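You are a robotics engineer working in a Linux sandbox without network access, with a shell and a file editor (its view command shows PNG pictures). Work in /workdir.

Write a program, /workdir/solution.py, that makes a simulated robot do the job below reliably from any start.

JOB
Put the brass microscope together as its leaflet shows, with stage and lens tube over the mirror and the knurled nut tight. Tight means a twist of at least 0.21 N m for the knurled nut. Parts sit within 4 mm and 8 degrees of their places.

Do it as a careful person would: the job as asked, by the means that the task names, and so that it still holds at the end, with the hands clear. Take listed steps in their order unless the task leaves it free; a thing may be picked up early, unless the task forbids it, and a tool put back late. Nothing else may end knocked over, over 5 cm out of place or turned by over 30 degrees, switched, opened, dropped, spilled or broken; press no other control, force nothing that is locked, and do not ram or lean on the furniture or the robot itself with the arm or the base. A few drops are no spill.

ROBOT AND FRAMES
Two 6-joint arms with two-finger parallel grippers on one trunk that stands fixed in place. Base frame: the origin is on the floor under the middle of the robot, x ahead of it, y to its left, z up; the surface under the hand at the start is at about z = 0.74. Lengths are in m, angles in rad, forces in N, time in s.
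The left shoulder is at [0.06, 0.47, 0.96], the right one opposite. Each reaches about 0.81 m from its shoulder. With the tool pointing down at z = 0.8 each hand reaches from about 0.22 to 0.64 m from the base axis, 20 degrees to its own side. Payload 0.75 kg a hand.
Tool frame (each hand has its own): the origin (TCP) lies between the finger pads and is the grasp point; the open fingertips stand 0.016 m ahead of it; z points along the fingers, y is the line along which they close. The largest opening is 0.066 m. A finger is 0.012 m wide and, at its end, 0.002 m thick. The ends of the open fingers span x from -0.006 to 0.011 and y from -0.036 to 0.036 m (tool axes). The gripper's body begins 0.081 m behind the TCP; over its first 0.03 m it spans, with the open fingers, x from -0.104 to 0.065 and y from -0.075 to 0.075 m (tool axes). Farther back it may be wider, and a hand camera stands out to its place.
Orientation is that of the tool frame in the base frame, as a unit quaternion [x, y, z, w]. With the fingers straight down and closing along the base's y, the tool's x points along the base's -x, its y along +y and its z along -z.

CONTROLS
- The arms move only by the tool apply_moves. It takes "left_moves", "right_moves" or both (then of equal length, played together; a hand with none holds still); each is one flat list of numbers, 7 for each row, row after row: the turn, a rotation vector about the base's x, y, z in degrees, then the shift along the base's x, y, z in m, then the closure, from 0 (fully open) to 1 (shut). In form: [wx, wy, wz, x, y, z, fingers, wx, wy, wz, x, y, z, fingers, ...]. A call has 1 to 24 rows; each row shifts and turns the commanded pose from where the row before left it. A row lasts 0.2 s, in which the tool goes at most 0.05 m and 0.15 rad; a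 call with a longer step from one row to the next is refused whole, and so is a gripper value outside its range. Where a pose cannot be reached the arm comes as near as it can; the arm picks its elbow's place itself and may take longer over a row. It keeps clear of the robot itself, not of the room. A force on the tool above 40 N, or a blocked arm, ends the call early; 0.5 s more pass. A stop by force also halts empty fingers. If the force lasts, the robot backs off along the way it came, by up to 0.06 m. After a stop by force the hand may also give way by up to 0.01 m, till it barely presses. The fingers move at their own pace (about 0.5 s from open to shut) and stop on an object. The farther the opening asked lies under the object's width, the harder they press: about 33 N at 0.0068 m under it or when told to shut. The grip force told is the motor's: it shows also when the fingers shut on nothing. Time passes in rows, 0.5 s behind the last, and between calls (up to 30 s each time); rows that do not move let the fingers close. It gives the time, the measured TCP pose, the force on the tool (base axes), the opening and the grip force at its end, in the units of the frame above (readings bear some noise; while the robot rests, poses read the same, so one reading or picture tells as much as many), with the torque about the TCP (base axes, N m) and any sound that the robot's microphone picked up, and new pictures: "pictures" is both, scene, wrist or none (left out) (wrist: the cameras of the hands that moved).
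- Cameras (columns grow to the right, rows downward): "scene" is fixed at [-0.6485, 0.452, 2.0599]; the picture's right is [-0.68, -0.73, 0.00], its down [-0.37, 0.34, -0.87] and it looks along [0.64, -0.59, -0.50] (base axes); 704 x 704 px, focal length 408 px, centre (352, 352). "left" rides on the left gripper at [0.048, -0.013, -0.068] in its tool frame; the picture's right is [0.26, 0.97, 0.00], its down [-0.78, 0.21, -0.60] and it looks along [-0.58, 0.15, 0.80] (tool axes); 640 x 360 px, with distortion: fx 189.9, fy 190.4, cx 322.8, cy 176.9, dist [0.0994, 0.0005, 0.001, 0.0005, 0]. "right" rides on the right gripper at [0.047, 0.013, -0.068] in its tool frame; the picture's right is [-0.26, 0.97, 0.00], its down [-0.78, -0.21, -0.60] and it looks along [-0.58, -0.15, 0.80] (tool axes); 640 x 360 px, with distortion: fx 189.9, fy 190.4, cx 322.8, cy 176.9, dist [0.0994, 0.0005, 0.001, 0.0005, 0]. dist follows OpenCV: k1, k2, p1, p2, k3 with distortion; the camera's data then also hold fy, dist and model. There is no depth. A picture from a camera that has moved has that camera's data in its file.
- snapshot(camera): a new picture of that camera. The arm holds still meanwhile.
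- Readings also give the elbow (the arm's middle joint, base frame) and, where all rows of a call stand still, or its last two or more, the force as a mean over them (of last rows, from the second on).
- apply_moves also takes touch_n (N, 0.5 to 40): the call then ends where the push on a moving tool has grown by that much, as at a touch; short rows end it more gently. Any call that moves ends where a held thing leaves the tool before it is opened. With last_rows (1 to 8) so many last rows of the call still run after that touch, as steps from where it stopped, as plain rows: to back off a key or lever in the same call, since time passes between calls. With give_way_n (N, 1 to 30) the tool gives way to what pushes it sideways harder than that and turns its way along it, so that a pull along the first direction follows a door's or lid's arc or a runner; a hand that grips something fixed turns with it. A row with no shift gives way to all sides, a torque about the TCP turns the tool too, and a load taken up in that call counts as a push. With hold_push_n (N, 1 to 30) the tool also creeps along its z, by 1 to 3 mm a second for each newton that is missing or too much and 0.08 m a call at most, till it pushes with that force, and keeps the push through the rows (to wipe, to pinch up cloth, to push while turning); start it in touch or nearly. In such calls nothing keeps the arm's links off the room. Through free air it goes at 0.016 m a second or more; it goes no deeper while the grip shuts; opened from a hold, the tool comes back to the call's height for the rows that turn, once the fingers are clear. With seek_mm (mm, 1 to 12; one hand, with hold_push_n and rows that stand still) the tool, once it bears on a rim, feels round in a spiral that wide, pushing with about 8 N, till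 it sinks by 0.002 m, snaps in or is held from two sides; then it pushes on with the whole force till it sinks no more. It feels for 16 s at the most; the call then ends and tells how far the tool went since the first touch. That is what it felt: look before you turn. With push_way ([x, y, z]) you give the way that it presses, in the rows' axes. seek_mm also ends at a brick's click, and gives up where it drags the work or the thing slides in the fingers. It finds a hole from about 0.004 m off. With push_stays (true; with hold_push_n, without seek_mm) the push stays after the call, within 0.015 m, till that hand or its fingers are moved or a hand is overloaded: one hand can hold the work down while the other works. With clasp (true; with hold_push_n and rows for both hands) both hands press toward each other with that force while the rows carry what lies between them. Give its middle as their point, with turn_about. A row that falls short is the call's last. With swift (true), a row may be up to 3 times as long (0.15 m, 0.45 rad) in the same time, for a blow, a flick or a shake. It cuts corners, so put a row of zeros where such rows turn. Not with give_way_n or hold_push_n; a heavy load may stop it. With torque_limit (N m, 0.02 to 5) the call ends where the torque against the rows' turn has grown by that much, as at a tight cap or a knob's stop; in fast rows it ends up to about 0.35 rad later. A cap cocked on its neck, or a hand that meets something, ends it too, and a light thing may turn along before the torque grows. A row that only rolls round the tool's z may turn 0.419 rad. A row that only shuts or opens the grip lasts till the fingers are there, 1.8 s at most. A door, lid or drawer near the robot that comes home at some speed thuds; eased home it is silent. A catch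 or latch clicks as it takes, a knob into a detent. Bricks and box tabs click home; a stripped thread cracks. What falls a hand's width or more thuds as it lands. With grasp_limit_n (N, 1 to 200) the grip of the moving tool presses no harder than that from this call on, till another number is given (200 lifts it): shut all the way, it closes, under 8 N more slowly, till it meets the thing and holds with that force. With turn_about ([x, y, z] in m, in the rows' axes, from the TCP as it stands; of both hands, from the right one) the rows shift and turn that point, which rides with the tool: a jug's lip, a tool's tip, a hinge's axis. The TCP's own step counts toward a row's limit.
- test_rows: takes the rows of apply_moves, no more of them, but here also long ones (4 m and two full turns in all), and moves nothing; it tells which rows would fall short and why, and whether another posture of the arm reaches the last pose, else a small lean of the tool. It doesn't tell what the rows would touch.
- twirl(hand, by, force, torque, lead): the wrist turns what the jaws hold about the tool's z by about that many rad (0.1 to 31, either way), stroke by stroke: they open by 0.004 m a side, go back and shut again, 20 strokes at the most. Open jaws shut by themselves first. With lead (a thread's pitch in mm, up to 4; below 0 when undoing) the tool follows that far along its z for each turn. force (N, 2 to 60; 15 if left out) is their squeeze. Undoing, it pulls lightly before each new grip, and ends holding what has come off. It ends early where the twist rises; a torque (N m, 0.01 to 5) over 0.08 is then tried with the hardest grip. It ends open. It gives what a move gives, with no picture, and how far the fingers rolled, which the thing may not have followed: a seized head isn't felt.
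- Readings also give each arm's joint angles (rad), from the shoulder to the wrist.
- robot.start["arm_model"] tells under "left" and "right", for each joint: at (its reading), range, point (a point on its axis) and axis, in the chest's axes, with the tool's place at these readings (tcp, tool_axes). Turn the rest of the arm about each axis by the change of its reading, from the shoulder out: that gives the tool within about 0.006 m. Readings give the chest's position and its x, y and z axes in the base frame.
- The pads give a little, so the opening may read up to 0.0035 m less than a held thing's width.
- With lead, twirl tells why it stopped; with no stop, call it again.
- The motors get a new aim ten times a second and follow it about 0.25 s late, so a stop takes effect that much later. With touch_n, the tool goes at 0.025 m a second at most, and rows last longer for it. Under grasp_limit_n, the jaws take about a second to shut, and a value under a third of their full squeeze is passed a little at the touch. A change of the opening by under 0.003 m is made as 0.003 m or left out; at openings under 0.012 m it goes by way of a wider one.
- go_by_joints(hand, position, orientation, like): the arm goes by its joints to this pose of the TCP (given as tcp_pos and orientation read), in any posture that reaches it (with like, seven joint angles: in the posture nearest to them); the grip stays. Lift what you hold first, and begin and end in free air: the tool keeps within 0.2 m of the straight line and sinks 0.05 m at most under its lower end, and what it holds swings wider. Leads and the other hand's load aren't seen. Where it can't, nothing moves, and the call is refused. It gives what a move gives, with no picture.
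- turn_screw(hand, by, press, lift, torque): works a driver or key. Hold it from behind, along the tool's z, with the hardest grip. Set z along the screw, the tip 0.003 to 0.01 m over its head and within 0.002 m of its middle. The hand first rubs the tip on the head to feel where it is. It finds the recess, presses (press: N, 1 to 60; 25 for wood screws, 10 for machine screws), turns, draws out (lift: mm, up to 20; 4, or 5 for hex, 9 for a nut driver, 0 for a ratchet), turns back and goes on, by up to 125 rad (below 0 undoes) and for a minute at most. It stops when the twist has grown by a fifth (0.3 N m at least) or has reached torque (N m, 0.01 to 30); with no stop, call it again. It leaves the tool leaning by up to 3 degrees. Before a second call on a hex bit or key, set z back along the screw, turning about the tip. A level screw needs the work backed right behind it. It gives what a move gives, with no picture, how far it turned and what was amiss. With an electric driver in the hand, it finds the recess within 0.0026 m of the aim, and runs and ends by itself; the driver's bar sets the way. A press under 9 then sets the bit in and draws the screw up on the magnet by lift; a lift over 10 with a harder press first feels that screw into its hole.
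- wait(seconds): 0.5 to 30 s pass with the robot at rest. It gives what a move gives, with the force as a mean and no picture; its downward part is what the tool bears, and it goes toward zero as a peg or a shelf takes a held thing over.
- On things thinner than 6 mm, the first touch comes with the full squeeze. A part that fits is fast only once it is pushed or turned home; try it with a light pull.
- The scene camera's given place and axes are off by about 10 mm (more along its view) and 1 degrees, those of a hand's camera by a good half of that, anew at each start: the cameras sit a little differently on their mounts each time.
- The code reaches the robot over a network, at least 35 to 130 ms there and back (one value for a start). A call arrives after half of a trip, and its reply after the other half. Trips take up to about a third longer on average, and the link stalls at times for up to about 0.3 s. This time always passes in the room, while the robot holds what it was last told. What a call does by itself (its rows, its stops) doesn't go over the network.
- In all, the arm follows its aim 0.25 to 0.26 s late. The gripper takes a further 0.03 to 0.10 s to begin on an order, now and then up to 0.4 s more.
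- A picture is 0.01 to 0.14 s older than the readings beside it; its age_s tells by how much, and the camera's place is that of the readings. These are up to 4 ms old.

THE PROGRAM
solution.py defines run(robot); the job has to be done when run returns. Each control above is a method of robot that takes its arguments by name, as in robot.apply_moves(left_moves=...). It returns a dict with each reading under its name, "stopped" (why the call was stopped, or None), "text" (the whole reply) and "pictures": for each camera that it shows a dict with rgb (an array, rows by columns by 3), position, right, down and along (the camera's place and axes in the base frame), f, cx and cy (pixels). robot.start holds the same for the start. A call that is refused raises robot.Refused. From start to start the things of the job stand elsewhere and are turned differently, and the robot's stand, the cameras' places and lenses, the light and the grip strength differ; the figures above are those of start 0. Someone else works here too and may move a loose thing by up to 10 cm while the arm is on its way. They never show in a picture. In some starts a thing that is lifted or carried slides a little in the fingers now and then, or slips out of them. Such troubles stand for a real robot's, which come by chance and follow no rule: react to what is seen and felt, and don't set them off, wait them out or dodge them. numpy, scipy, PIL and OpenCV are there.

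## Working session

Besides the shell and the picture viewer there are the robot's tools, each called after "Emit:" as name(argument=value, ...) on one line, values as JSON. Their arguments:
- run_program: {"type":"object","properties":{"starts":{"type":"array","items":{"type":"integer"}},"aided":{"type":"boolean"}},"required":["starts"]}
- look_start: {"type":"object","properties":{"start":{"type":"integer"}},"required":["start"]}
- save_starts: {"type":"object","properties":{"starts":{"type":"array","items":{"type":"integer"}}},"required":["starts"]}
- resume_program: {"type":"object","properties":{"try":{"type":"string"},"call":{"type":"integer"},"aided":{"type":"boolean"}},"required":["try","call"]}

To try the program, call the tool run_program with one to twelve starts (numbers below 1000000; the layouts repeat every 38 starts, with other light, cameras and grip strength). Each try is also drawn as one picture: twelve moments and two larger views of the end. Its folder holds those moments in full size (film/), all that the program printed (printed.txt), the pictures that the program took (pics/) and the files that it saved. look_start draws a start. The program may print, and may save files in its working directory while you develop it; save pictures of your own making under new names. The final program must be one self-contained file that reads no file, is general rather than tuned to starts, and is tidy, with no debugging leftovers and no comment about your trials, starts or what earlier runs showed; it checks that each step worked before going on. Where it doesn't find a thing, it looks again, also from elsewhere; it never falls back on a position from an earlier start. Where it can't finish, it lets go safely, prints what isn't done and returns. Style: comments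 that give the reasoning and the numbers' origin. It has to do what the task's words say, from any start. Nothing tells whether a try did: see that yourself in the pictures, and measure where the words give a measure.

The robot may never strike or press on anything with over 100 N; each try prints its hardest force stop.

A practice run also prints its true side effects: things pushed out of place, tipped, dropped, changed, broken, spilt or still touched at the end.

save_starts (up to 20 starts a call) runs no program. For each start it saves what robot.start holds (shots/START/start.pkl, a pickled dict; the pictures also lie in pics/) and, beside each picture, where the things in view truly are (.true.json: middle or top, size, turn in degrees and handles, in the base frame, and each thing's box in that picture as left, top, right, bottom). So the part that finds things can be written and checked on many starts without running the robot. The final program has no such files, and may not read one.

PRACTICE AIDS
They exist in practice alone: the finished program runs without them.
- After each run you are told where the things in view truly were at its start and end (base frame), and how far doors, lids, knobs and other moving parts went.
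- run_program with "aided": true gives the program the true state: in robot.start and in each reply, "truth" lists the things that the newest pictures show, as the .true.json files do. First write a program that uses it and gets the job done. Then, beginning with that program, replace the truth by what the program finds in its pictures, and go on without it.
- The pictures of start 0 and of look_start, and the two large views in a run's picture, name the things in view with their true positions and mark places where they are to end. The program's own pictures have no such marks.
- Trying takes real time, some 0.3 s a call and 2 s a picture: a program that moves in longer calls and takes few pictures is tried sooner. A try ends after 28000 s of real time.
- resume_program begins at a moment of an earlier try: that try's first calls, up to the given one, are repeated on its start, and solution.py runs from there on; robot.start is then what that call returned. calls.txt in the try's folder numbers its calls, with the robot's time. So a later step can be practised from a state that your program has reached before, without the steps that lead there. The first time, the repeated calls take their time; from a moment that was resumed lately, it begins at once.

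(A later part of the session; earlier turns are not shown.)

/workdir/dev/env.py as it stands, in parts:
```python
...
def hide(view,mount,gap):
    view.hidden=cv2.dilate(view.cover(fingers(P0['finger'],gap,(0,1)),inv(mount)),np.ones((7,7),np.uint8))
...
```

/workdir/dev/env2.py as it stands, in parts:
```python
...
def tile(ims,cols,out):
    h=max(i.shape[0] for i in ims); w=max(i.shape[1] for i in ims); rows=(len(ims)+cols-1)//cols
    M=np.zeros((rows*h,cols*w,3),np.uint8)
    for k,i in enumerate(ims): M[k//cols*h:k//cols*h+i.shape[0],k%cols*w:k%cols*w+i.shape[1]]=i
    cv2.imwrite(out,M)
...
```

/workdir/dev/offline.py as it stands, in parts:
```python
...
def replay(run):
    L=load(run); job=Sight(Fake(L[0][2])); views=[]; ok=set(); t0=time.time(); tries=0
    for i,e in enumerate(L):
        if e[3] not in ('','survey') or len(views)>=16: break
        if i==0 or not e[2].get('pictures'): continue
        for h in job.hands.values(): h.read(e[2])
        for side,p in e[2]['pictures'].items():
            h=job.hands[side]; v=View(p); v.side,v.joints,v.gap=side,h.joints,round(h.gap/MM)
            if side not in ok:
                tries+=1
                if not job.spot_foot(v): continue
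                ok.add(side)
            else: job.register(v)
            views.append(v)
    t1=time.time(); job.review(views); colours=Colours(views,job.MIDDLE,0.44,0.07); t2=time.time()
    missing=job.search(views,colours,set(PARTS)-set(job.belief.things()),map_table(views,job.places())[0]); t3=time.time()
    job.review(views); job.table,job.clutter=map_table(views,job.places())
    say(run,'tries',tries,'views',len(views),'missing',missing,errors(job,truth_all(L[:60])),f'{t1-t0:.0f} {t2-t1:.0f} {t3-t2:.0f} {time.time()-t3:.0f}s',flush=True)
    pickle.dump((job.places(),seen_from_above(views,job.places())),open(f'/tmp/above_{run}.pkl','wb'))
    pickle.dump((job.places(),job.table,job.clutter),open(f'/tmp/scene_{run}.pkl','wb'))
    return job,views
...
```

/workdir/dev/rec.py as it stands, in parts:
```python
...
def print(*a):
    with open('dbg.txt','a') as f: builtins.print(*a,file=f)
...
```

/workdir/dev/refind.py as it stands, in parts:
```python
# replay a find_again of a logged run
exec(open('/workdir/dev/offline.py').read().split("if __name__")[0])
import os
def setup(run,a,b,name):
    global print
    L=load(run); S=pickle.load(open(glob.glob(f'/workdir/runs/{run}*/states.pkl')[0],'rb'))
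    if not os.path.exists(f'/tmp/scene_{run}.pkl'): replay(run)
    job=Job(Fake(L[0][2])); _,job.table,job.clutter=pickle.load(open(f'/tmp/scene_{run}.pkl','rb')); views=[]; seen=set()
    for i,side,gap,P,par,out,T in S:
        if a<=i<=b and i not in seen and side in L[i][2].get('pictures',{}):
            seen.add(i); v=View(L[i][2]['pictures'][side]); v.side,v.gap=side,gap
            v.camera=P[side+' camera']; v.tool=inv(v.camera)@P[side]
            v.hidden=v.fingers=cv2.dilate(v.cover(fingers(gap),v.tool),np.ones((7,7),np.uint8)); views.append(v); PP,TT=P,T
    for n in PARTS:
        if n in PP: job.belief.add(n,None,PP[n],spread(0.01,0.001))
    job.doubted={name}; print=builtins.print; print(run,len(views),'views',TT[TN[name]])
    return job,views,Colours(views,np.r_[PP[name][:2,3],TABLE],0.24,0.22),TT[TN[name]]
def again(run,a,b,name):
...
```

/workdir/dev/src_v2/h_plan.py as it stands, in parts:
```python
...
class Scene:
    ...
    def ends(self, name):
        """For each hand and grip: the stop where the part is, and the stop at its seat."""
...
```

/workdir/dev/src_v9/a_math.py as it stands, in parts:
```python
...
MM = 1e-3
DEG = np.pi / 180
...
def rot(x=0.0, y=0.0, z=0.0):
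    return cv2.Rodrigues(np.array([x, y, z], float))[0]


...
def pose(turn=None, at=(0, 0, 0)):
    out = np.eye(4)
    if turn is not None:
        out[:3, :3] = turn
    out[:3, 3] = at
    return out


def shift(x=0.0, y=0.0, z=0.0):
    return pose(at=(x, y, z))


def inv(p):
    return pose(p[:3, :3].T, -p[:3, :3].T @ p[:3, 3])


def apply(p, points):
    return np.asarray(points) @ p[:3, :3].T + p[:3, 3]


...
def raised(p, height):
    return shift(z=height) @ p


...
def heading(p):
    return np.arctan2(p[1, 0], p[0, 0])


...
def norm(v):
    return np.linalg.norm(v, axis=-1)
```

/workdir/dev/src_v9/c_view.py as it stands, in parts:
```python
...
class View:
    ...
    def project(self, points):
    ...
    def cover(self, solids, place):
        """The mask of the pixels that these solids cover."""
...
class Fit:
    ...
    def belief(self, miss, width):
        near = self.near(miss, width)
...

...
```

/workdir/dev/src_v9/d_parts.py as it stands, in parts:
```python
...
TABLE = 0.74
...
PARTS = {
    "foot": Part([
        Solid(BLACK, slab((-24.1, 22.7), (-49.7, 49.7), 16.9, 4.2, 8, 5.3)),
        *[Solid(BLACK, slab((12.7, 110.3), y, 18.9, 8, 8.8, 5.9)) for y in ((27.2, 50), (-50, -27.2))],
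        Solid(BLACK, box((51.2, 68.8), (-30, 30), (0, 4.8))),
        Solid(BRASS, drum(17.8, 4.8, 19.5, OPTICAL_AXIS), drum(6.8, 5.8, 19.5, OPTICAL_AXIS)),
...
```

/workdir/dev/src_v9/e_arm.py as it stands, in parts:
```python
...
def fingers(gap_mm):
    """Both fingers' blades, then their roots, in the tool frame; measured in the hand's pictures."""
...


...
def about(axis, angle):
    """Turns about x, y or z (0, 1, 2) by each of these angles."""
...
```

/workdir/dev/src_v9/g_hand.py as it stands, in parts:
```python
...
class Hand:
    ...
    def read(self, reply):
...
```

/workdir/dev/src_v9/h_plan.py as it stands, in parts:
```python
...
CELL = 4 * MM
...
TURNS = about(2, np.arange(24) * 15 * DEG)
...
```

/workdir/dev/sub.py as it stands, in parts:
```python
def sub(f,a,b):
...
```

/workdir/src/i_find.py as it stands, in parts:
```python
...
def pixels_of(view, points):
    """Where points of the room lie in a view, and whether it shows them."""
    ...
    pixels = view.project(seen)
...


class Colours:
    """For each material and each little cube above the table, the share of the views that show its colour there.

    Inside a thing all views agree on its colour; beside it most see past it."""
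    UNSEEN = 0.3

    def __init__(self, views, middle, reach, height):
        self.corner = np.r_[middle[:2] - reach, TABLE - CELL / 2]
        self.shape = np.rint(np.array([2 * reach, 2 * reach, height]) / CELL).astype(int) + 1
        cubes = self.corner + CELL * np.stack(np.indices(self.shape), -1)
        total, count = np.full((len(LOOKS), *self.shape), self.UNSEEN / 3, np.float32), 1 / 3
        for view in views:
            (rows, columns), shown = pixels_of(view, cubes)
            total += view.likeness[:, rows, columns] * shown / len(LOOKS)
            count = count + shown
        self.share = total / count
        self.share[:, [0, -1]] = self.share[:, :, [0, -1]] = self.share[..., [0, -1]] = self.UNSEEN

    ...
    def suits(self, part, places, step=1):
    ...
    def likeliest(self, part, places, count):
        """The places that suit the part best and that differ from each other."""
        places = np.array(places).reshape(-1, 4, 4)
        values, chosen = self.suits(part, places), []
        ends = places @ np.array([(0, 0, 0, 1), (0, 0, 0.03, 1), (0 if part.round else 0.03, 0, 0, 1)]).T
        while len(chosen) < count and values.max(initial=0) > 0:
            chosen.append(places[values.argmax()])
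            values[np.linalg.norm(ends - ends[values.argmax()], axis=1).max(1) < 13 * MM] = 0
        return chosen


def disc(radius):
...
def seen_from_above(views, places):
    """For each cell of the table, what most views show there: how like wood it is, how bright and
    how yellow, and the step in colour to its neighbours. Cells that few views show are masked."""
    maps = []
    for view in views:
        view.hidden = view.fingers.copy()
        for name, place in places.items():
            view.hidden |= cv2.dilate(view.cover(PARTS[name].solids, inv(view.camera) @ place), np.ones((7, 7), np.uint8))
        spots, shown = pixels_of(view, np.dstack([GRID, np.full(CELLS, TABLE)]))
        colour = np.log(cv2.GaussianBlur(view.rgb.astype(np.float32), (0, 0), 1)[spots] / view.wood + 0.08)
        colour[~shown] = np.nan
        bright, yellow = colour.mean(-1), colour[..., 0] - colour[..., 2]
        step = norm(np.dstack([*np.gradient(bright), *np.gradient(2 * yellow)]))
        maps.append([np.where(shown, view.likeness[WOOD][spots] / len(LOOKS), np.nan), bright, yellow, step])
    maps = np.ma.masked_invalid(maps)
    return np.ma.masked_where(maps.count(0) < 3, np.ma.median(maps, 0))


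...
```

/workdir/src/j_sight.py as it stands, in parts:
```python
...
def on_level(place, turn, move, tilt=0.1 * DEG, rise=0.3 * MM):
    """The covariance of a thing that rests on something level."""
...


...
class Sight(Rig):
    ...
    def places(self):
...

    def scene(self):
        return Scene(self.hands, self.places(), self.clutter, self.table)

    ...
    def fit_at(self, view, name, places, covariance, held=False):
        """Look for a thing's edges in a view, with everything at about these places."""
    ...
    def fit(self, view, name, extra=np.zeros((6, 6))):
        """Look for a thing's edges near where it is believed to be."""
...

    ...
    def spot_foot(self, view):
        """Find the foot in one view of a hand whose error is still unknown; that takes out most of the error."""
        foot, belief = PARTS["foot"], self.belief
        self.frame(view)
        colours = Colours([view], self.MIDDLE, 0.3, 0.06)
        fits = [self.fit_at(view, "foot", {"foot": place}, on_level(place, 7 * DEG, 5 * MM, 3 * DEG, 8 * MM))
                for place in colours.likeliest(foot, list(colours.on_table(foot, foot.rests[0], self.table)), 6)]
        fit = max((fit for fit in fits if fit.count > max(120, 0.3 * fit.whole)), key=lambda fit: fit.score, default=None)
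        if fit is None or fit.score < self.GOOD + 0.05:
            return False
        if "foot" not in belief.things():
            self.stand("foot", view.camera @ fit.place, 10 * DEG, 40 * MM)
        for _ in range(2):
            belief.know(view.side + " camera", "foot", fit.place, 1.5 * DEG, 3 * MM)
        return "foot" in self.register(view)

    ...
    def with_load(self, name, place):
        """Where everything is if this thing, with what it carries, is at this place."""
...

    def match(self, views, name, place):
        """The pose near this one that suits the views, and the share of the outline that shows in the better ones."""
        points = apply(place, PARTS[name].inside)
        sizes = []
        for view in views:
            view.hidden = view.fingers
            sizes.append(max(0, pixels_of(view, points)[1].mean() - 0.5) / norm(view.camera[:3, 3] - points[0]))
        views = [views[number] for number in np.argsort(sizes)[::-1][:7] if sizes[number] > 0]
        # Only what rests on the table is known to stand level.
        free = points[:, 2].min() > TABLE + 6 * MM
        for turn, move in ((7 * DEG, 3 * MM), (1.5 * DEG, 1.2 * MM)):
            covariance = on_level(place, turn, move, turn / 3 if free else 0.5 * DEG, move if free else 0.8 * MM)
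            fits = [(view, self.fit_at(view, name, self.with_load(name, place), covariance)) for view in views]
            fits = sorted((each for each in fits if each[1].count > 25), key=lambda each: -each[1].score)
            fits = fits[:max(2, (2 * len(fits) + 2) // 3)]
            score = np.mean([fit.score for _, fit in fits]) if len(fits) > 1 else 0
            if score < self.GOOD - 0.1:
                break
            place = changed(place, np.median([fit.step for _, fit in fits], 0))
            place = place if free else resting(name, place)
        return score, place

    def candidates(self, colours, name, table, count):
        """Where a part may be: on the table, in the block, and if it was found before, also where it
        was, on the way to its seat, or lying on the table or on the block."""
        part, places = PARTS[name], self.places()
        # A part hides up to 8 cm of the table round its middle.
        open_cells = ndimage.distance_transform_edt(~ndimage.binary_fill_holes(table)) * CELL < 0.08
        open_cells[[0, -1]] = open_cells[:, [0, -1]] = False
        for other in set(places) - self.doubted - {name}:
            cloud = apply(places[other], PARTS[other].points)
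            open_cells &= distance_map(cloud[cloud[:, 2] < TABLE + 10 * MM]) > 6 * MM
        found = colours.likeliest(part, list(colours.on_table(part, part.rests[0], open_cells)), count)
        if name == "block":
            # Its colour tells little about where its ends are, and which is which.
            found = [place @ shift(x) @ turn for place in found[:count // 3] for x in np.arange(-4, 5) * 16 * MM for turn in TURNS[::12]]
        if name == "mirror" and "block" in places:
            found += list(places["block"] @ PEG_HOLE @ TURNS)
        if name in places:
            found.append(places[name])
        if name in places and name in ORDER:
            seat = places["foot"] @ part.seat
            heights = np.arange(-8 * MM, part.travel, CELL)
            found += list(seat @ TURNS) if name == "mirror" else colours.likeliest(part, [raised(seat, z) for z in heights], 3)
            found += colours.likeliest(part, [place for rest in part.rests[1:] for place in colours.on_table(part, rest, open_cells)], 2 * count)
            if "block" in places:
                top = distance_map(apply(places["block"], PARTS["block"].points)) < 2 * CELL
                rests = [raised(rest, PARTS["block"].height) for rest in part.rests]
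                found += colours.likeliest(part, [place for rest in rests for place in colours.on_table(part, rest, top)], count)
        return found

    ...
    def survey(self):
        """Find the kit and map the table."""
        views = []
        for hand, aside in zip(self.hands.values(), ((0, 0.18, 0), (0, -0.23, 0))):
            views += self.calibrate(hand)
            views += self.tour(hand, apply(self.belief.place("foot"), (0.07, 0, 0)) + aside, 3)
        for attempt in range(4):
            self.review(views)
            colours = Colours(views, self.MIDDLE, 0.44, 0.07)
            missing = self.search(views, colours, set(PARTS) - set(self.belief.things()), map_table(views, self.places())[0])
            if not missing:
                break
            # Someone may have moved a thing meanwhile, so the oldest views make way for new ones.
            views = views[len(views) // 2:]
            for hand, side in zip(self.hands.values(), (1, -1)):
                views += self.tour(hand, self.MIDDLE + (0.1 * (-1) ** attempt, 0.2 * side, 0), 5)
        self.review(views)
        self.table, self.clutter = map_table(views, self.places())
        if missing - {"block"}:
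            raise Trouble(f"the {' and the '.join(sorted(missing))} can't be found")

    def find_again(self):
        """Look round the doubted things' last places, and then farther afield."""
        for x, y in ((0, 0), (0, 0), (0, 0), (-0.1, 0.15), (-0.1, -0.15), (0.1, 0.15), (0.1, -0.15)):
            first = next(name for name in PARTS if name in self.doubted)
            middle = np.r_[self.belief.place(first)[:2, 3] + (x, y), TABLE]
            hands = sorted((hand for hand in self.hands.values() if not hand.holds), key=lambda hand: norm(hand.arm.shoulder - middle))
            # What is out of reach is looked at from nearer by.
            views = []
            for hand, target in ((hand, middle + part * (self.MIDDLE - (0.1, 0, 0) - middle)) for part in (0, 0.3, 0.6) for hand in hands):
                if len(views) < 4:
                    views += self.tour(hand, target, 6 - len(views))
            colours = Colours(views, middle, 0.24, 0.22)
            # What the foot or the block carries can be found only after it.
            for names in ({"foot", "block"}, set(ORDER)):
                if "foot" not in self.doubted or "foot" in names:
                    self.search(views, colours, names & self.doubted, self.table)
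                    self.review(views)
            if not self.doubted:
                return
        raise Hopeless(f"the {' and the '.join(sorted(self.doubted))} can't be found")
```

View /tmp/o.png

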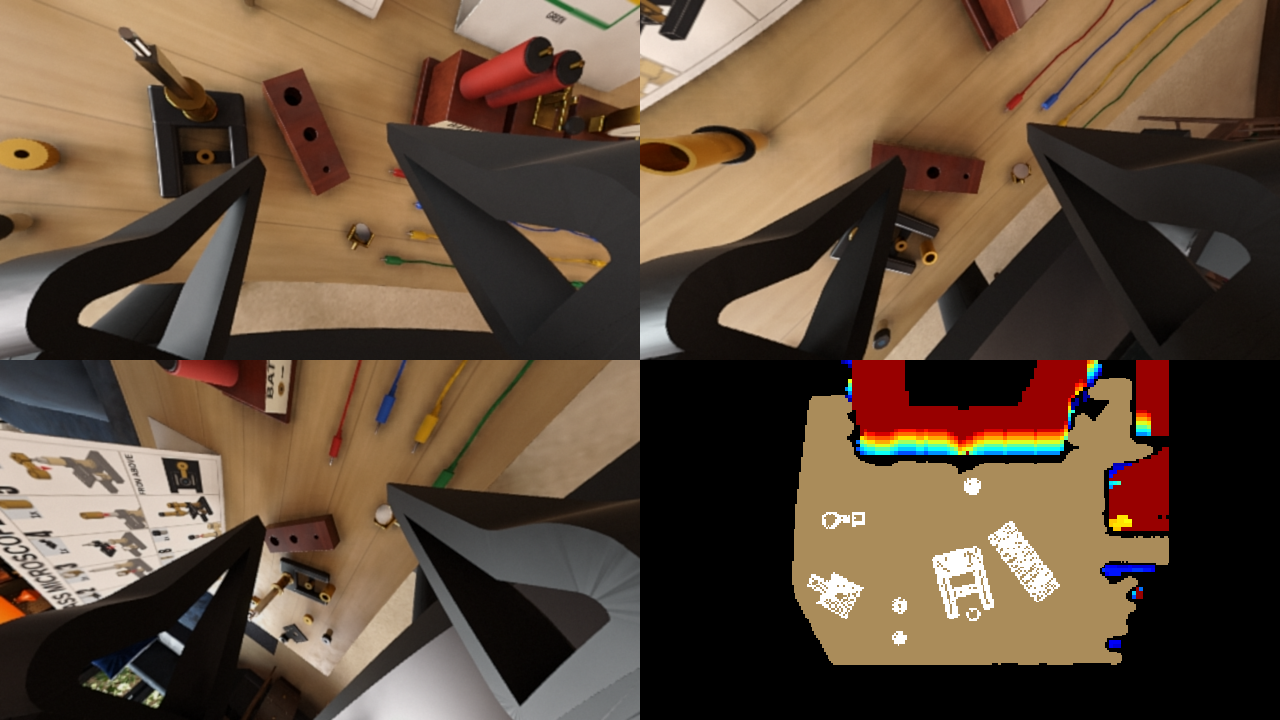

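```bash
cd /workdir; export OMP_NUM_THREADS=1 OPENBLAS_NUM_THREADS=1; python3 - <<'E'
exec(open('dev/sub.py').read())
sub('src/i_find.py','''class Colours:
''','''def hide(view, places):
    """Leave the fingers and the things at these places out of a view."""
    view.hidden = view.fingers.copy()
    for name, place in places.items():
        view.hidden |= cv2.dilate(view.cover(PARTS[name].solids, inv(view.camera) @ place), np.ones((7, 7), np.uint8))


class Colours:
''')
sub('src/i_find.py','''    Inside a thing all views agree on its colour; beside it most see past it."""''','''    Inside a thing all views agree on its colour; beside it most see past it. Known things are left out."""''')
sub('src/i_find.py','''    def __init__(self, views, middle, reach, height):
        self.corner = np.r_[middle[:2] - reach, TABLE - CELL / 2]
        self.shape = np.rint(np.array([2 * reach, 2 * reach, height]) / CELL).astype(int) + 1''','''    def __init__(self, views, known, middle, reach, height):
        self.corner = np.r_[middle[:2] - reach, TABLE - CELL / 2]
        self.shape = np.rint(np.array([2 * reach, 2 * reach, height]) / CELL).astype(int) + 1''')
sub('src/i_find.py','''        for view in views:
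            (rows, columns), shown = pixels_of(view, cubes)''','''        for view in views:
            hide(view, {name: place for name, place in known.items() if name != "block"})
            (rows, columns), shown = pixels_of(view, cubes)''')
sub('src/i_find.py','''        view.hidden = view.fingers.copy()
        for name, place in places.items():
            view.hidden |= cv2.dilate(view.cover(PARTS[name].solids, inv(view.camera) @ place), np.ones((7, 7), np.uint8))
        spots, shown = pixels_of(view, np.dstack''','''        hide(view, places)
        spots, shown = pixels_of(view, np.dstack''')
sub('src/i_find.py','''            chosen.append(places[values.argmax()])
            values[np.linalg.norm(ends - ends[values.argmax()], axis=1).max(1) < 13 * MM] = 0
''','''            chosen.append(places[values.argmax()])
            apart = np.linalg.norm(ends - ends[values.argmax()], axis=1)
            # One false find mustn't use up all the tries.
            values *= (apart.max(1) > 13 * MM) * np.where(apart.min(1) < 40 * MM, 0.9, 1)
''')
sub('src/j_sight.py','Colours([view], self.MIDDLE, 0.3, 0.06)','Colours([view], {}, self.MIDDLE, 0.3, 0.06)')
sub('src/j_sight.py','Colours(views, self.MIDDLE, 0.44, 0.07)','Colours(views, self.known(), self.MIDDLE, 0.44, 0.07)')
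sub('src/j_sight.py','Colours(views, middle, 0.24, 0.22)','Colours(views, self.known(), middle, 0.24, 0.13)')
sub('src/j_sight.py','''    def scene(self):
''','''    def known(self):
        return {name: place for name, place in self.places().items() if not {name, self.belief.parent[name]} & self.doubted}

    def scene(self):
''')
sub('src/j_sight.py','''            heights = np.arange(-8 * MM, part.travel, CELL)
            found += list(seat @ TURNS) if name == "mirror" else colours.likeliest(part, [raised(seat, z) for z in heights], 3)
''','''            found += list(seat @ TURNS) if name == "mirror" else [raised(seat, z) for z in np.arange(-7 * MM, part.travel, 7 * MM)]
''')
sub('dev/offline.py','Colours(views,job.MIDDLE','Colours(views,job.known(),job.MIDDLE')
sub('dev/refind.py','Colours(views,np.r_[PP[name][:2,3],TABLE],0.24,0.22)','Colours(views,job.known(),np.r_[PP[name][:2,3],TABLE],0.24,0.13)')
E
(for a in "032_start23 110 127 mirror" "032_start27 103 120 mirror" "032_start25 154 171 mirror" "032_start22 353 372 column"; do python3 dev/refind.py $a; done > /tmp/a.txt 2>&1 &
for a in "032_start26 354 374 column" "032_start26 245 261 stage" "032_start26 508 525 arm" "032_start22 113 130 mirror"; do python3 dev/refind.py $a; done > /tmp/b.txt 2>&1; wait); grep -v cand /tmp/a.txt /tmp/b.txt | cut -c1-260
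```

```text
/tmp/a.txt:032_start23 5 views {'name': 'swivel mirror', 'centre': [0.457, -0.076, 0.783], 'size': [0.039, 0.028, 0.045], 'yaw': -68.0, 'tilt': 76, 'foot_top_z': [0.763, 0.803]}
/tmp/a.txt:missing set() [ 0.44 -0.08  0.78] [ 0.97 -0.07  0.24] block 10.789326190948486
/tmp/a.txt:('right', 'table', np.float64(4.922920837530057), np.float64(9.76771890013016), np.float64(9.995161300463383), 0.0, set()) 0.881389856338501
/tmp/a.txt:032_start27 5 views {'name': 'swivel mirror', 'centre': [0.344, -0.221, 0.783], 'size': [0.039, 0.028, 0.045], 'yaw': -97.0, 'tilt': 76, 'foot_top_z': [0.763, 0.803]}
/tmp/a.txt:missing set() [ 0.27 -0.45  0.74] [0. 0. 1.] None 11.700950384140015
/tmp/a.txt:('right', 'block', np.float64(2.9800665875514274), np.float64(10.000000000000012), np.float64(9.87531613043566), 0.0, set()) 0.39070677757263184
/tmp/a.txt:032_start25 5 views {'name': 'swivel mirror', 'centre': [0.301, -0.335, 0.749], 'size': [0.039, 0.028, 0.045], 'yaw': -104.0, 'tilt': 76, 'foot_top_z': [0.729, 0.769]}
/tmp/a.txt:missing set() [ 0.29 -0.33  0.74] [ 0.97 -0.06  0.25] None 6.1500115394592285
/tmp/a.txt:('right', 'seat', np.float64(1.5069364592423762), np.float64(25.785060504422326), np.float64(50.083082755395125), 0.0, set()) 0.1575937271118164
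/tmp/a.txt:032_start22 tries 3 views 16 missing set() foo 10,2,0° blo 13,3,0° mir 11,2,-1° sta 9,3,0° col 12,2 arm 11,2,0° nut 12,2 tub 11,0 eye 13,1 2 2 13 2s
/tmp/a.txt:032_start22 6 views {'name': 'brass column', 'centre': [0.391, -0.031, 0.752], 'size': [0.025, 0.025, 0.034], 'yaw': 64.0, 'tilt': 90, 'foot_top_z': [0.735, 0.768]}
/tmp/a.txt:missing set() [ 0.39 -0.02  0.75] [1. 0. 0.] None 2.1133790016174316
/tmp/a.txt:('right', 'seat', np.float64(2.5968589725471656), np.float64(25.000000000000018), np.float64(65.04081204737544), 0.0, set()) 0.4192934036254883
/tmp/b.txt:032_start26 tries 3 views 16 missing set() foo 8,3,0° blo 9,1,0° mir 9,1,0° sta 7,4,1° col 9,1 arm 8,4,0° nut 7,2 tub 10,3 eye 9,1 2 2 13 2s
/tmp/b.txt:032_start26 6 views {'name': 'brass column', 'centre': [0.342, -0.152, 0.752], 'size': [0.025, 0.025, 0.034], 'yaw': -86.0, 'tilt': 90, 'foot_top_z': [0.735, 0.768]}
/tmp/b.txt:missing set() [ 0.37 -0.15  0.75] [1. 0. 0.] None 1.1696522235870361
/tmp/b.txt:('right', 'seat', np.float64(2.699916112892928), np.float64(35.0), np.float64(55.093083348245045), 0.0, set()) 0.2356703281402588
/tmp/b.txt:032_start26 6 views {'name': 'microscope stage', 'centre': [0.463, 0.323, 0.749], 'size': [0.07, 0.105, 0.018], 'yaw': -89.0, 'tilt': 0, 'foot_top_z': [0.74, 0.758]}
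/tmp/b.txt:missing set() [0.51 0.33 0.74] [0. 0. 1.] None 5.5126917362213135
/tmp/b.txt:('left', 'seat', np.float64(0.11358276942137024), np.float64(4.999999999999992), np.float64(4.94061685022359), 0.0, set()) 1.0481762886047363
/tmp/b.txt:032_start26 6 views {'name': 'microscope arm', 'centre': [0.653, 0.299, 0.752], 'size': [0.034, 0.09, 0.024], 'yaw': -65.0, 'tilt': 0, 'foot_top_z': [0.74, 0.764]}
/tmp/b.txt:missing set() [0.69 0.32 0.74] [0. 0. 1.] None 2.5863518714904785
/tmp/b.txt:('left', 'seat', np.float64(1.5747269805243667), np.float64(25.000000000000004), np.float64(25.082473600399215), 0.0, set()) 0.437680721282959
/tmp/b.txt:032_start22 tries 3 views 16 missing set() foo 10,2,0° blo 13,3,0° mir 11,2,-1° sta 9,3,0° col 12,2 arm 11,2,0° nut 12,2 tub 11,0 eye 13,1 2 2 14 2s
/tmp/b.txt:032_start22 6 views {'name': 'swivel mirror', 'centre': [0.515, -0.097, 0.797], 'size': [0.039, 0.028, 0.045], 'yaw': -67.0, 'tilt': 0, 'foot_top_z': [0.774, 0.819]}
/tmp/b.txt:missing set() [ 0.53 -0.1   0.77] [ 0.05 -0.01  1.  ] block 7.9362077713012695
/tmp/b.txt:('right', 'seat', np.float64(0.550820834159365), np.float64(17.34846839420407), np.float64(20.081611973384074), 0.0, set()) 0.22071027755737305
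```

```bash
cd /workdir; export OMP_NUM_THREADS=1 OPENBLAS_NUM_THREADS=1; cat > /tmp/d.py <<'E'
exec(open('/workdir/dev/refind.py').read().split("if __name__=='__main__': again")[0])
job,views,colours,t=setup('032_start27',103,120,'mirror'); part=PARTS['mirror']
for p in job.candidates(colours,'mirror',job.table,10):
    if p[2,2]<0.99 or abs(p[2,3]-0.74)<0.001 or p[2,3]>0.77: print(p[:3,3]*1000,p[2,:3],round(heading(p)/DEG),colours.suits(part,p[None]),job.match(views,'mirror',p)[0])
ims=[]
for v in views:
    px=v.project(apply(inv(v.camera),np.array([0.273,-0.453,0.76])))
    ims.append(cv2.resize(cv2.getRectSubPix(v.rgb[...,::-1].copy(),(80,80),tuple(px)),None,fx=3,fy=3,interpolation=cv2.INTER_CUBIC))
tile(ims,5,'/tmp/o.png')
E
python3 /tmp/d.py
```

```text
032_start27 5 views {'name': 'swivel mirror', 'centre': [0.344, -0.221, 0.783], 'size': [0.039, 0.028, 0.045], 'yaw': -97.0, 'tilt': 76, 'foot_top_z': [0.763, 0.803]}
[ 271.75 -449.56  740.  ] [0. 0. 1.] 0 [0.39] 0.41750303086383084
[ 273.69 -450.66  740.  ] [0. 0. 1.] -165 [0.38] 0.6782013968430833
[ 272.13 -442.34  740.  ] [0. 0. 1.] 15 [0.3] 0.41573635519004426
[ 277.12 -458.01  740.  ] [0. 0. 1.] -150 [0.27] 0.4359710887663014
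[ 275.64 -447.84  740.  ] [0. 0. 1.] -30 [0.26] 0.3694157318506592
[ 274.07 -443.45  740.  ] [0. 0. 1.] 180 [0.24] 0.5945242938371802
[ 271.58 -460.71  740.  ] [0. 0. 1.] -15 [0.22] 0.3403919901174779
[ 274.18 -445.17  740.  ] [0. 0. 1.] 150 [0.19] 0.41736987071733167
[ 274.24 -464.3   740.  ] [0. 0. 1.] 165 [0.16] 0.5322079179379706
[ 267.58 -445.24  740.  ] [0. 0. 1.] -120 [0.16] 0.3759532074701081
[ 306.91 -232.5   801.62] [0.27 0.09 0.96] -148 [-0.35] 0.33187947759655456
[ 278.78 -465.66  742.15] [0.   0.66 0.75] -165 [0.5] 0.6020150366290212
[ 274.07 -432.3   742.15] [ 0.   -0.66  0.75] 180 [0.49] 0.48465623611496367
[ 278.28 -451.45  777.97] [-0.35 -0.   -0.94] 0 [0.49] 0.415610867053609
[ 283.75 -432.59  742.15] [ 0.   -0.66  0.75] 150 [0.46] 0.42449604701386895
[ 270.33 -473.82  759.3 ] [0. 1. 0.] 165 [0.44] 0.3596466241529625
[ 281.6  -476.19  759.3 ] [0. 1. 0.] -165 [0.44] 0.46586898535421833
[ 276.67 -437.71  742.15] [0.   0.66 0.75] -15 [0.42] 0.42824289794287174
[ 281.6  -428.82  759.3 ] [ 0. -1.  0.] 165 [0.41] 0.46558754209960307
[ 277.75 -445.58  777.97] [-0.35 -0.   -0.94] 15 [0.41] 0.42582686719297874
[ 288.61 -459.07  742.15] [0.   0.66 0.75] -120 [0.38] 0.3174983201414553
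[ 264.22 -480.19  759.3 ] [ 0. -1.  0.] -15 [0.37] 0.44086823972012734
[ 275.49 -473.82  759.3 ] [ 0. -1.  0.] 15 [0.37] 0.36315393573237753
[ 272.74 -440.17  742.15] [ 0.   -0.66  0.75] -165 [0.36] 0.5238142474351739
[ 281.84 -441.11  742.15] [0.   0.66 0.75] -45 [0.36] 0.36973944310635937
[ 256.28 -467.6   759.3 ] [0. 1. 0.] 135 [0.35] 0.32566202496463525
[ 270.33 -431.19  759.3 ] [ 0. -1.  0.] -165 [0.35] 0.5344490909055246
[ 282.96 -471.04  742.15] [0.   0.66 0.75] -150 [0.34] 0.45872759121823725
[ 289.52 -449.34  742.15] [0.   0.66 0.75] -90 [0.33] 0.3973056762062084
[ 271.75 -429.89  742.15] [0.   0.66 0.75] 0 [0.33] 0.47020143029004163
[ 268.22 -432.82  759.3 ] [0. 1. 0.] 15 [0.33] 0.43056488726201025
[ 370.72 -221.75  776.76] [ 0.97 -0.06  0.25] 14 [0.16] 0.42207716524657496
[ 323.76 -227.8   797.24] [-0.87 -0.   -0.49] -165 [0.12] 0.4378417815320637
[ 320.37 -216.1   776.76] [ 0.97 -0.06  0.25] 179 [0.11] 0.6716660312565256
[ 366.02 -216.61  776.56] [-0.9  -0.13  0.41] 176 [0.1] 0.4056163595721196
[ 338.09 -203.8   776.76] [ 0.97 -0.06  0.25] 134 [0.1] 0.4377084764409597
[ 363.31 -206.61  797.24] [-0.87 -0.   -0.49] 45 [0.09] 0.36931985439764453
[ 357.9  -201.04  776.76] [ 0.97 -0.06  0.25] 74 [0.09] 0.3764022684732816
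[ 364.81 -240.91  797.24] [-0.87 -0.   -0.49] -45 [0.08] 0.33915883260569013
[ 323.21 -215.25  797.24] [-0.87 -0.   -0.49] 165 [0.08] 0.46310096963758374
[ 338.51 -247.04  776.76] [ 0.97 -0.06  0.25] -91 [0.07] 0.42679809545082203
```

View /tmp/o.png

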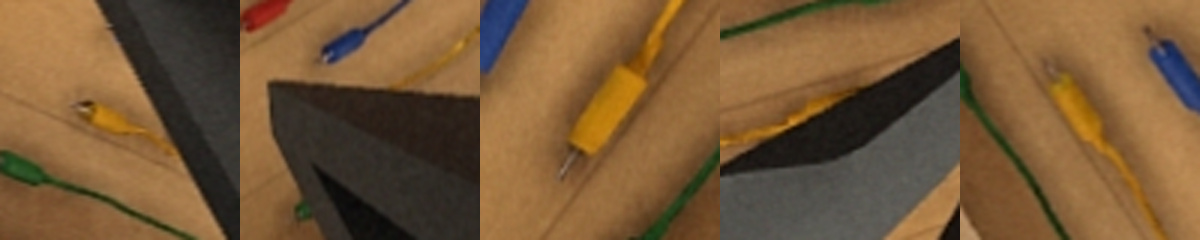

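```bash
cd /workdir; export OMP_NUM_THREADS=1 OPENBLAS_NUM_THREADS=1; cat > /tmp/d.py <<'E'
exec(open('/workdir/dev/refind.py').read().split("if __name__=='__main__': again")[0])
job,views,colours,t=setup('032_start27',103,120,'mirror'); part=PARTS['mirror']
ims=[]
for p in (pose(rot(z=-165*DEG),(0.27369,-0.45066,0.74)),shift(0.32037,-0.2161,0.0335)@about(2,179*DEG)@part.rests[1]):
    s,p=job.match(views,'mirror',p); print(s)
    for v in views:
        f=job.fit_at(v,'mirror',job.with_load('mirror',p),on_level(p,1.5*DEG,1.2*MM,0.5*DEG,0.8*MM)); print('  ',f.score,f.count,f.whole)
        px=v.project(apply(inv(v.camera)@p,(0,0,0.02)))
        im=cv2.resize(cv2.getRectSubPix(v.rgb[...,::-1].copy(),(60,60),tuple(px)),None,fx=4,fy=4,interpolation=cv2.INTER_CUBIC)
        if f.count:
            for q,h in zip(f.outline.pixels,f.hits): cv2.circle(im,tuple(np.int32((q-px+30)*4)),1,(0,int(255*h),int(255*(1-h))),-1)
        ims.append(im)
tile(ims,5,'/tmp/o.png')
E
python3 /tmp/d.py
```

```text
032_start27 5 views {'name': 'swivel mirror', 'centre': [0.344, -0.221, 0.783], 'size': [0.039, 0.028, 0.045], 'yaw': -97.0, 'tilt': 76, 'foot_top_z': [0.763, 0.803]}
0.6781954646685326
   0.8386686416730675 52 175
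   0.0 0 0
   0.42343050386237396 206 300
   0.0 0 0
   0.5260116522244604 172 233
0.674301417472435
   0.7979341446516799 162 193
   0.6238526697035172 148 192
   0.5450444235731805 128 168
   0.644723995275851 144 168
   0.6455425425186612 187 228
```

View /tmp/o.png

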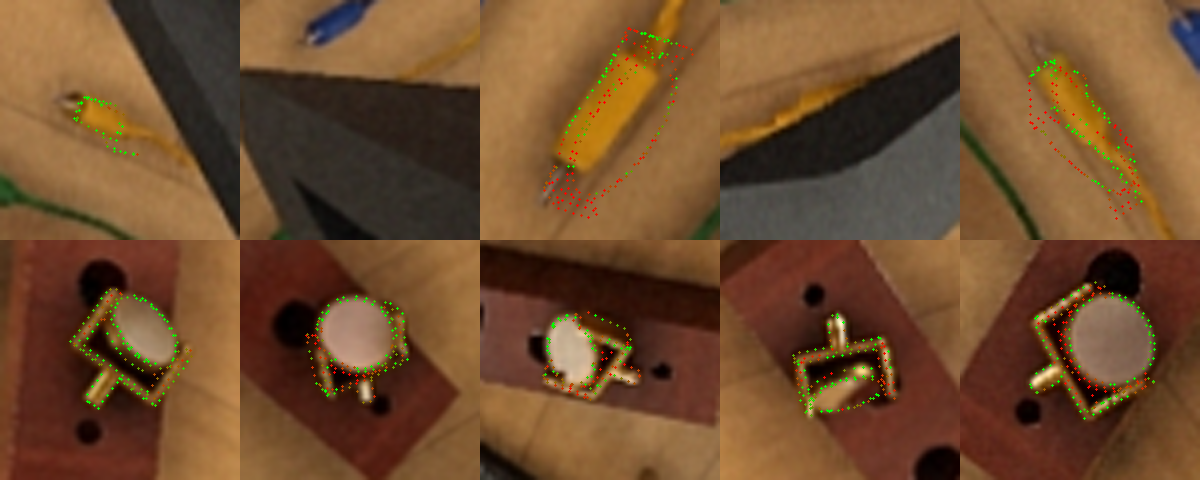

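```bash
cd /workdir; export OMP_NUM_THREADS=1 OPENBLAS_NUM_THREADS=1; python3 - <<'E'
exec(open('dev/sub.py').read())
sub('src/j_sight.py','''            fits = fits[:max(2, (2 * len(fits) + 2) // 3)]
            score = np.mean([fit.score for _, fit in fits]) if len(fits) > 1 else 0
''','''            fits = fits[:max(3, (2 * len(fits) + 2) // 3)]
            score = np.average([fit.score for _, fit in fits], weights=[fit.count for _, fit in fits]) if len(fits) > 1 else 0
''')
E
(for a in "032_start23 110 127 mirror" "032_start27 103 120 mirror" "032_start25 154 171 mirror" ; do python3 dev/refind.py $a; done > /tmp/a.txt 2>&1 ; python3 dev/offline.py $(cd runs; ls -d 029* | head -6) >> /tmp/a.txt 2>&1 ) &
python3 dev/offline.py $(cd runs; ls -d 029* | tail -6; ls -d 032*) > /tmp/b.txt 2>&1; wait; grep -v cand /tmp/a.txt /tmp/b.txt | cut -c1-260
```

```text
/tmp/a.txt:032_start23 5 views {'name': 'swivel mirror', 'centre': [0.457, -0.076, 0.783], 'size': [0.039, 0.028, 0.045], 'yaw': -68.0, 'tilt': 76, 'foot_top_z': [0.763, 0.803]}
/tmp/a.txt:missing set() [ 0.44 -0.08  0.78] [ 0.97 -0.07  0.24] block 10.347201585769653
/tmp/a.txt:('right', 'table', np.float64(4.922920837530057), np.float64(9.76771890013016), np.float64(9.995161300463383), 0.0, set()) 0.8470456600189209
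/tmp/a.txt:032_start27 5 views {'name': 'swivel mirror', 'centre': [0.344, -0.221, 0.783], 'size': [0.039, 0.028, 0.045], 'yaw': -97.0, 'tilt': 76, 'foot_top_z': [0.763, 0.803]}
/tmp/a.txt:missing set() [ 0.32 -0.22  0.78] [ 0.97 -0.05  0.22] block 11.236498594284058
/tmp/a.txt:('right', 'seat', np.float64(1.524987504562123), np.float64(42.44416126913415), np.float64(35.02454368070775), 0.0, set()) 0.2630021572113037
/tmp/a.txt:032_start25 5 views {'name': 'swivel mirror', 'centre': [0.301, -0.335, 0.749], 'size': [0.039, 0.028, 0.045], 'yaw': -104.0, 'tilt': 76, 'foot_top_z': [0.729, 0.769]}
/tmp/a.txt:missing set() [ 0.29 -0.33  0.74] [ 0.97 -0.06  0.25] None 6.099575757980347
/tmp/a.txt:('right', 'seat', np.float64(1.506383281738245), np.float64(25.785060504422326), np.float64(50.083082755395125), 0.0, set()) 0.15853643417358398
/tmp/a.txt:029_start0 tries 4 views 16 missing set() foo -3,1,0° blo -2,0,0° mir -2,1,-1° sta -3,1,1° col -3,1 arm -3,-0,0° nut -2,-1 tub -1,1 eye -3,-1 2 2 13 3s
/tmp/a.txt:029_start11 tries 3 views 16 missing set() foo 7,-2,-0° blo 7,-3,1° mir 8,-3,1° sta 9,-2,-1° col 8,-1 arm 7,-4,-1° nut 6,-1 tub 6,-3 eye 6,-2 2 2 15 3s
/tmp/a.txt:029_start15 tries 3 views 16 missing set() foo -1,-7,-1° blo -2,-8,0° mir -2,-7,-1° sta -0,-4,-0° col 2,-7 arm 2,-4,-0° nut -1,-6 tub 0,-9 eye -3,-9 2 2 21 3s
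/tmp/a.txt:029_start16 tries 3 views 16 missing set() foo -1,-3,-0° blo -1,-3,1° mir -1,-2,-2° sta -0,-1,-0° col -2,-3 arm 0,-2,0° nut -1,-3 tub 0,-4 eye 1,-4 2 2 18 3s
/tmp/a.txt:Traceback (most recent call last):
/tmp/a.txt:  File "/workdir/dev/offline.py", line 47, in <module>
/tmp/a.txt:    for run in sys.argv[1:]: replay(run)
/tmp/a.txt:                             ~~~~~~^^^^^
/tmp/a.txt:  File "/workdir/dev/offline.py", line 21, in replay
/tmp/a.txt:    L=load(run); job=Sight(Fake(L[0][2])); views=[]; ok=set(); t0=time.time(); tries=0
/tmp/a.txt:  File "<string>", line 4, in load
/tmp/a.txt:IndexError: list index out of range
/tmp/b.txt:029_start19 tries 3 views 16 missing {'mirror'} foo 9,1,-0° blo 10,-1,0° sta 9,2,-0° col 9,-1 arm 10,2,1° nut 10,-1 tub 9,-0 eye 9,-1 2 2 17 2s
/tmp/b.txt:029_start20 tries 3 views 16 missing set() foo -2,-4,-0° blo -1,-5,0° mir -3,-5,-0° sta -1,-3,0° col -2,-5 arm 1,-4,-0° nut -2,-5 tub -3,-7 eye -1,-6 2 2 13 2s
/tmp/b.txt:029_start21 tries 3 views 16 missing set() foo 10,-7,-1° blo 7,-8,1° mir 6,-6,-1° sta 10,-3,-1° col 8,-4 arm 7,-6,-1° nut 9,-6 tub 8,-10 eye 12,-8 2 2 13 3s
/tmp/b.txt:029_start32 tries 3 views 16 missing set() foo 5,4,1° blo 7,3,1° mir 7,2,0° sta 5,7,0° col 8,2 arm 4,4,1° nut 4,3 tub 5,2 eye 8,5 2 2 16 3s
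/tmp/b.txt:029_start7 tries 4 views 16 missing set() foo 8,0,-0° blo 9,-0,0° mir 8,-1,0° sta 9,1,0° col 8,-0 arm 9,1,0° nut 8,-0 tub 8,-1 eye 8,0 2 2 16 3s
/tmp/b.txt:029_start8 tries 3 views 16 missing set() foo 1,-2,0° blo 2,-3,0° mir 2,-2,0° sta 1,-2,-0° col 1,-3 arm 3,-2,0° nut 2,-3 tub 2,-3 eye 2,-3 2 2 15 3s
/tmp/b.txt:032_start22 tries 3 views 16 missing set() foo 10,2,0° blo 12,3,0° mir 11,2,-1° sta 9,3,0° col 12,2 arm 11,2,0° nut 12,2 tub 11,0 eye 13,1 2 2 17 3s
/tmp/b.txt:032_start23 tries 3 views 16 missing set() foo 2,1,0° blo 3,1,0° mir 4,0,0° sta 2,1,0° col 3,0 arm 3,2,0° nut 3,-1 tub 4,0 eye 3,1 2 2 16 3s
/tmp/b.txt:032_start24 tries 3 views 16 missing set() foo -4,-2,-0° blo -4,-2,0° mir -4,-2,0° sta -3,-1,-0° col -4,-1 arm -3,-2,-0° nut -4,-2 tub -4,-2 eye -4,-3 2 2 16 3s
/tmp/b.txt:032_start25 tries 4 views 16 missing set() foo 6,1,0° blo 7,-1,0° mir 6,-2,-0° sta 3,2,1° col 6,-1 arm 5,3,0° nut 5,0 tub 8,1 eye 4,0 2 2 16 3s
/tmp/b.txt:032_start26 tries 3 views 16 missing set() foo 7,3,0° blo 9,1,0° mir 9,2,0° sta 7,4,1° col 9,1 arm 8,4,0° nut 7,2 tub 10,2 eye 9,1 2 2 17 3s
/tmp/b.txt:032_start27 tries 4 views 16 missing set() foo 2,-0,-0° blo 2,-0,0° mir 2,-0,0° sta 2,0,0° col 1,0 arm 2,-0,0° nut 1,-1 tub 1,-0 eye 2,-0 2 2 19 3s
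```

```bash
cd /workdir; export OMP_NUM_THREADS=1 OPENBLAS_NUM_THREADS=1; V=1 python3 dev/offline.py 029_start19 | grep -E "mirror|tries" | head -20; grep "cand.*mirror" runs/029_start19/dbg.txt | head -8; ls runs/029_start17; for d in runs/029* runs/032* runs/028*; do echo $d $(grep "cand.*mirror" $d/dbg.txt 2>/dev/null| head -1 | awk '{print $4}'); done
```

```text
    cand 4 mirror 0.53 [507.07   9.28 761.4 ] [0.   0.02 1.  ] -156 0.12
    cand 4 mirror 0.53 [507.36   9.44 760.68] [0.   0.02 1.  ] -155 0.12
    cand 4 mirror 0.53 [506.83   8.24 762.29] [0.01 0.03 1.  ] -160 0.11
    cand 4 mirror 0.50 [ 353.31 -121.19  740.  ] [0. 0. 1.] -165 0.45
    cand 4 mirror 0.49 [508.38   9.82 759.91] [-0.01  0.03  1.  ] -150 0.12
    cand 4 mirror 0.48 [507.22   9.02 761.99] [ 0.01 -0.01  1.  ] -167 0.11
    cand 10 mirror 0.53 [507.07   9.28 761.4 ] [0.   0.02 1.  ] -156 0.12
    cand 10 mirror 0.53 [507.36   9.44 760.68] [0.   0.02 1.  ] -155 0.12
    cand 10 mirror 0.53 [506.83   8.24 762.29] [0.01 0.03 1.  ] -160 0.11
    cand 10 mirror 0.50 [ 353.31 -121.19  740.  ] [0. 0. 1.] -165 0.45
    cand 10 mirror 0.49 [508.38   9.82 759.91] [-0.01  0.03  1.  ] -150 0.12
    cand 10 mirror 0.48 [507.22   9.02 761.99] [ 0.01 -0.01  1.  ] -167 0.11
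029_start19 tries 3 views 16 missing {'mirror'} foo 9,1,-0° blo 10,-1,0° sta 9,2,-0° col 9,-1 arm 10,2,1° nut 10,-1 tub 9,-0 eye 9,-1 2 2 17 2s
    cand 4 mirror 0.51 [ 353.22 -110.07  740.  ] [0. 0. 1.] 148 0.23
    cand 4 mirror 0.48 [ 352.51 -116.27  740.  ] [0. 0. 1.] -31 0.46
    cand 4 mirror 0.47 [ 351.56 -115.28  740.  ] [0. 0. 1.] -3 0.44
    cand 4 mirror 0.55 [506.64   8.81 761.75] [0.   0.02 1.  ] -158 0.11
    cand 4 mirror 0.55 [506.91   7.73 762.02] [0.01 0.03 1.  ] -159 0.11
    cand 4 mirror 0.55 [507.37   8.98 760.88] [0.   0.02 1.  ] -156 0.12
    cand 4 mirror 0.51 [507.82   8.8  759.59] [0.01 0.04 1.  ] -150 0.14
    cand 4 mirror 0.51 [507.11   8.33 762.23] [ 0. -0.  1.] -166 0.11
calls.txt
dbg.txt
film
film.png
pics
printed.txt
solution.py
runs/029_start0 0.67
runs/029_start11 0.48
runs/029_start15 0.63
runs/029_start16 0.47
runs/029_start17 0.45
runs/029_start18 0.45
runs/029_start19 0.51
runs/029_start20 0.73
runs/029_start21 0.66
runs/029_start32 0.51
runs/029_start7 0.47
runs/029_start8 0.51
runs/032_start22 0.69
runs/032_start23 0.68
runs/032_start24 0.67
runs/032_start25 0.72
runs/032_start26 0.58
runs/032_start27 0.76
runs/028_start32
```

```bash
cd /workdir; export OMP_NUM_THREADS=1 OPENBLAS_NUM_THREADS=1; for d in runs/029* runs/032* ; do echo $d $(awk '/^MOVE/{exit} /cand.*mirror/{if($4>m)m=$4} END{print m}' $d/dbg.txt) $(grep -m1 MOVE $d/dbg.txt | cut -c1-20); done
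cat > /tmp/d.py <<'E'
exec(open('/workdir/dev/offline.py').read().split("if __name__")[0])
job,views=replay('029_start19'); ims=[]
s,p=job.match(views,'mirror',pose(rot(z=-157*DEG),(0.507,0.009,0.761))); say(s)
for v in views:
        f=job.fit_at(v,'mirror',job.with_load('mirror',p),on_level(p,1.5*DEG,1.2*MM,0.5*DEG,0.8*MM))
        px=v.project(apply(inv(v.camera)@p,(0,0,0.03)))
        if f.count:
            say('  ',f.score,f.count,f.whole)
            im=cv2.resize(cv2.getRectSubPix(v.rgb[...,::-1].copy(),(50,50),tuple(px)),None,fx=4,fy=4,interpolation=cv2.INTER_CUBIC); raw=im.copy()
            for q,h in zip(f.outline.pixels,f.hits): cv2.circle(im,tuple(np.int32((q-px+25)*4)),1,(0,int(255*h),int(255*(1-h))),-1)
            ims.append(np.vstack([raw,im]))
tile(ims[:14],7,'/tmp/o.png')
E
python3 /tmp/d.py
```

```text
runs/029_start0 0.67 MOVE 44 left foot ta
runs/029_start11 0.73 MOVE 43 right arm ta
runs/029_start15 0.63 MOVE 43 left nut tab
runs/029_start16 0.74 MOVE 42 left foot ta
runs/029_start17 0.66 MOVE 41 left foot ta
runs/029_start18 0.66 MOVE 67 left foot ta
runs/029_start19 0.65 MOVE 91 right mirror
runs/029_start20 0.73 MOVE 43 left foot ta
runs/029_start21 0.66 MOVE 43 left eyepiec
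runs/029_start32 0.75 MOVE 42 left tube ta
runs/029_start7 0.69 MOVE 44 right foot t
runs/029_start8 0.69 MOVE 42 left foot ta
runs/032_start22 0.69 MOVE 42 left foot ta
runs/032_start23 0.68 MOVE 43 left foot ta
runs/032_start24 0.67 MOVE 43 left foot ta
runs/032_start25 0.72 MOVE 45 right foot t
runs/032_start26 0.71 MOVE 42 left foot ta
runs/032_start27 0.76 MOVE 44 right foot t
029_start19 tries 3 views 16 missing {'mirror'} foo 9,1,-0° blo 10,-1,0° sta 9,2,-0° col 9,-1 arm 10,2,1° nut 10,-1 tub 9,-0 eye 9,-1 2 2 17 2s
0.5384004353456736
   0.4705323257888658 92 138
   0.7239042100324004 87 321
   0.6573932079026386 84 127
   0.6901976535163301 105 170
   0.5412327667054386 207 302
   0.7517781888390426 66 107
   0.7417544861299422 102 190
   0.5647585617837435 124 196
   0.47169383000038445 181 269
   0.4832376614587135 167 261
   0.3855499379336634 164 237
   0.6892290269138884 117 185
   0.6636293259767059 101 168
   0.5411251436249584 124 159
   0.3890088395292714 154 232
```

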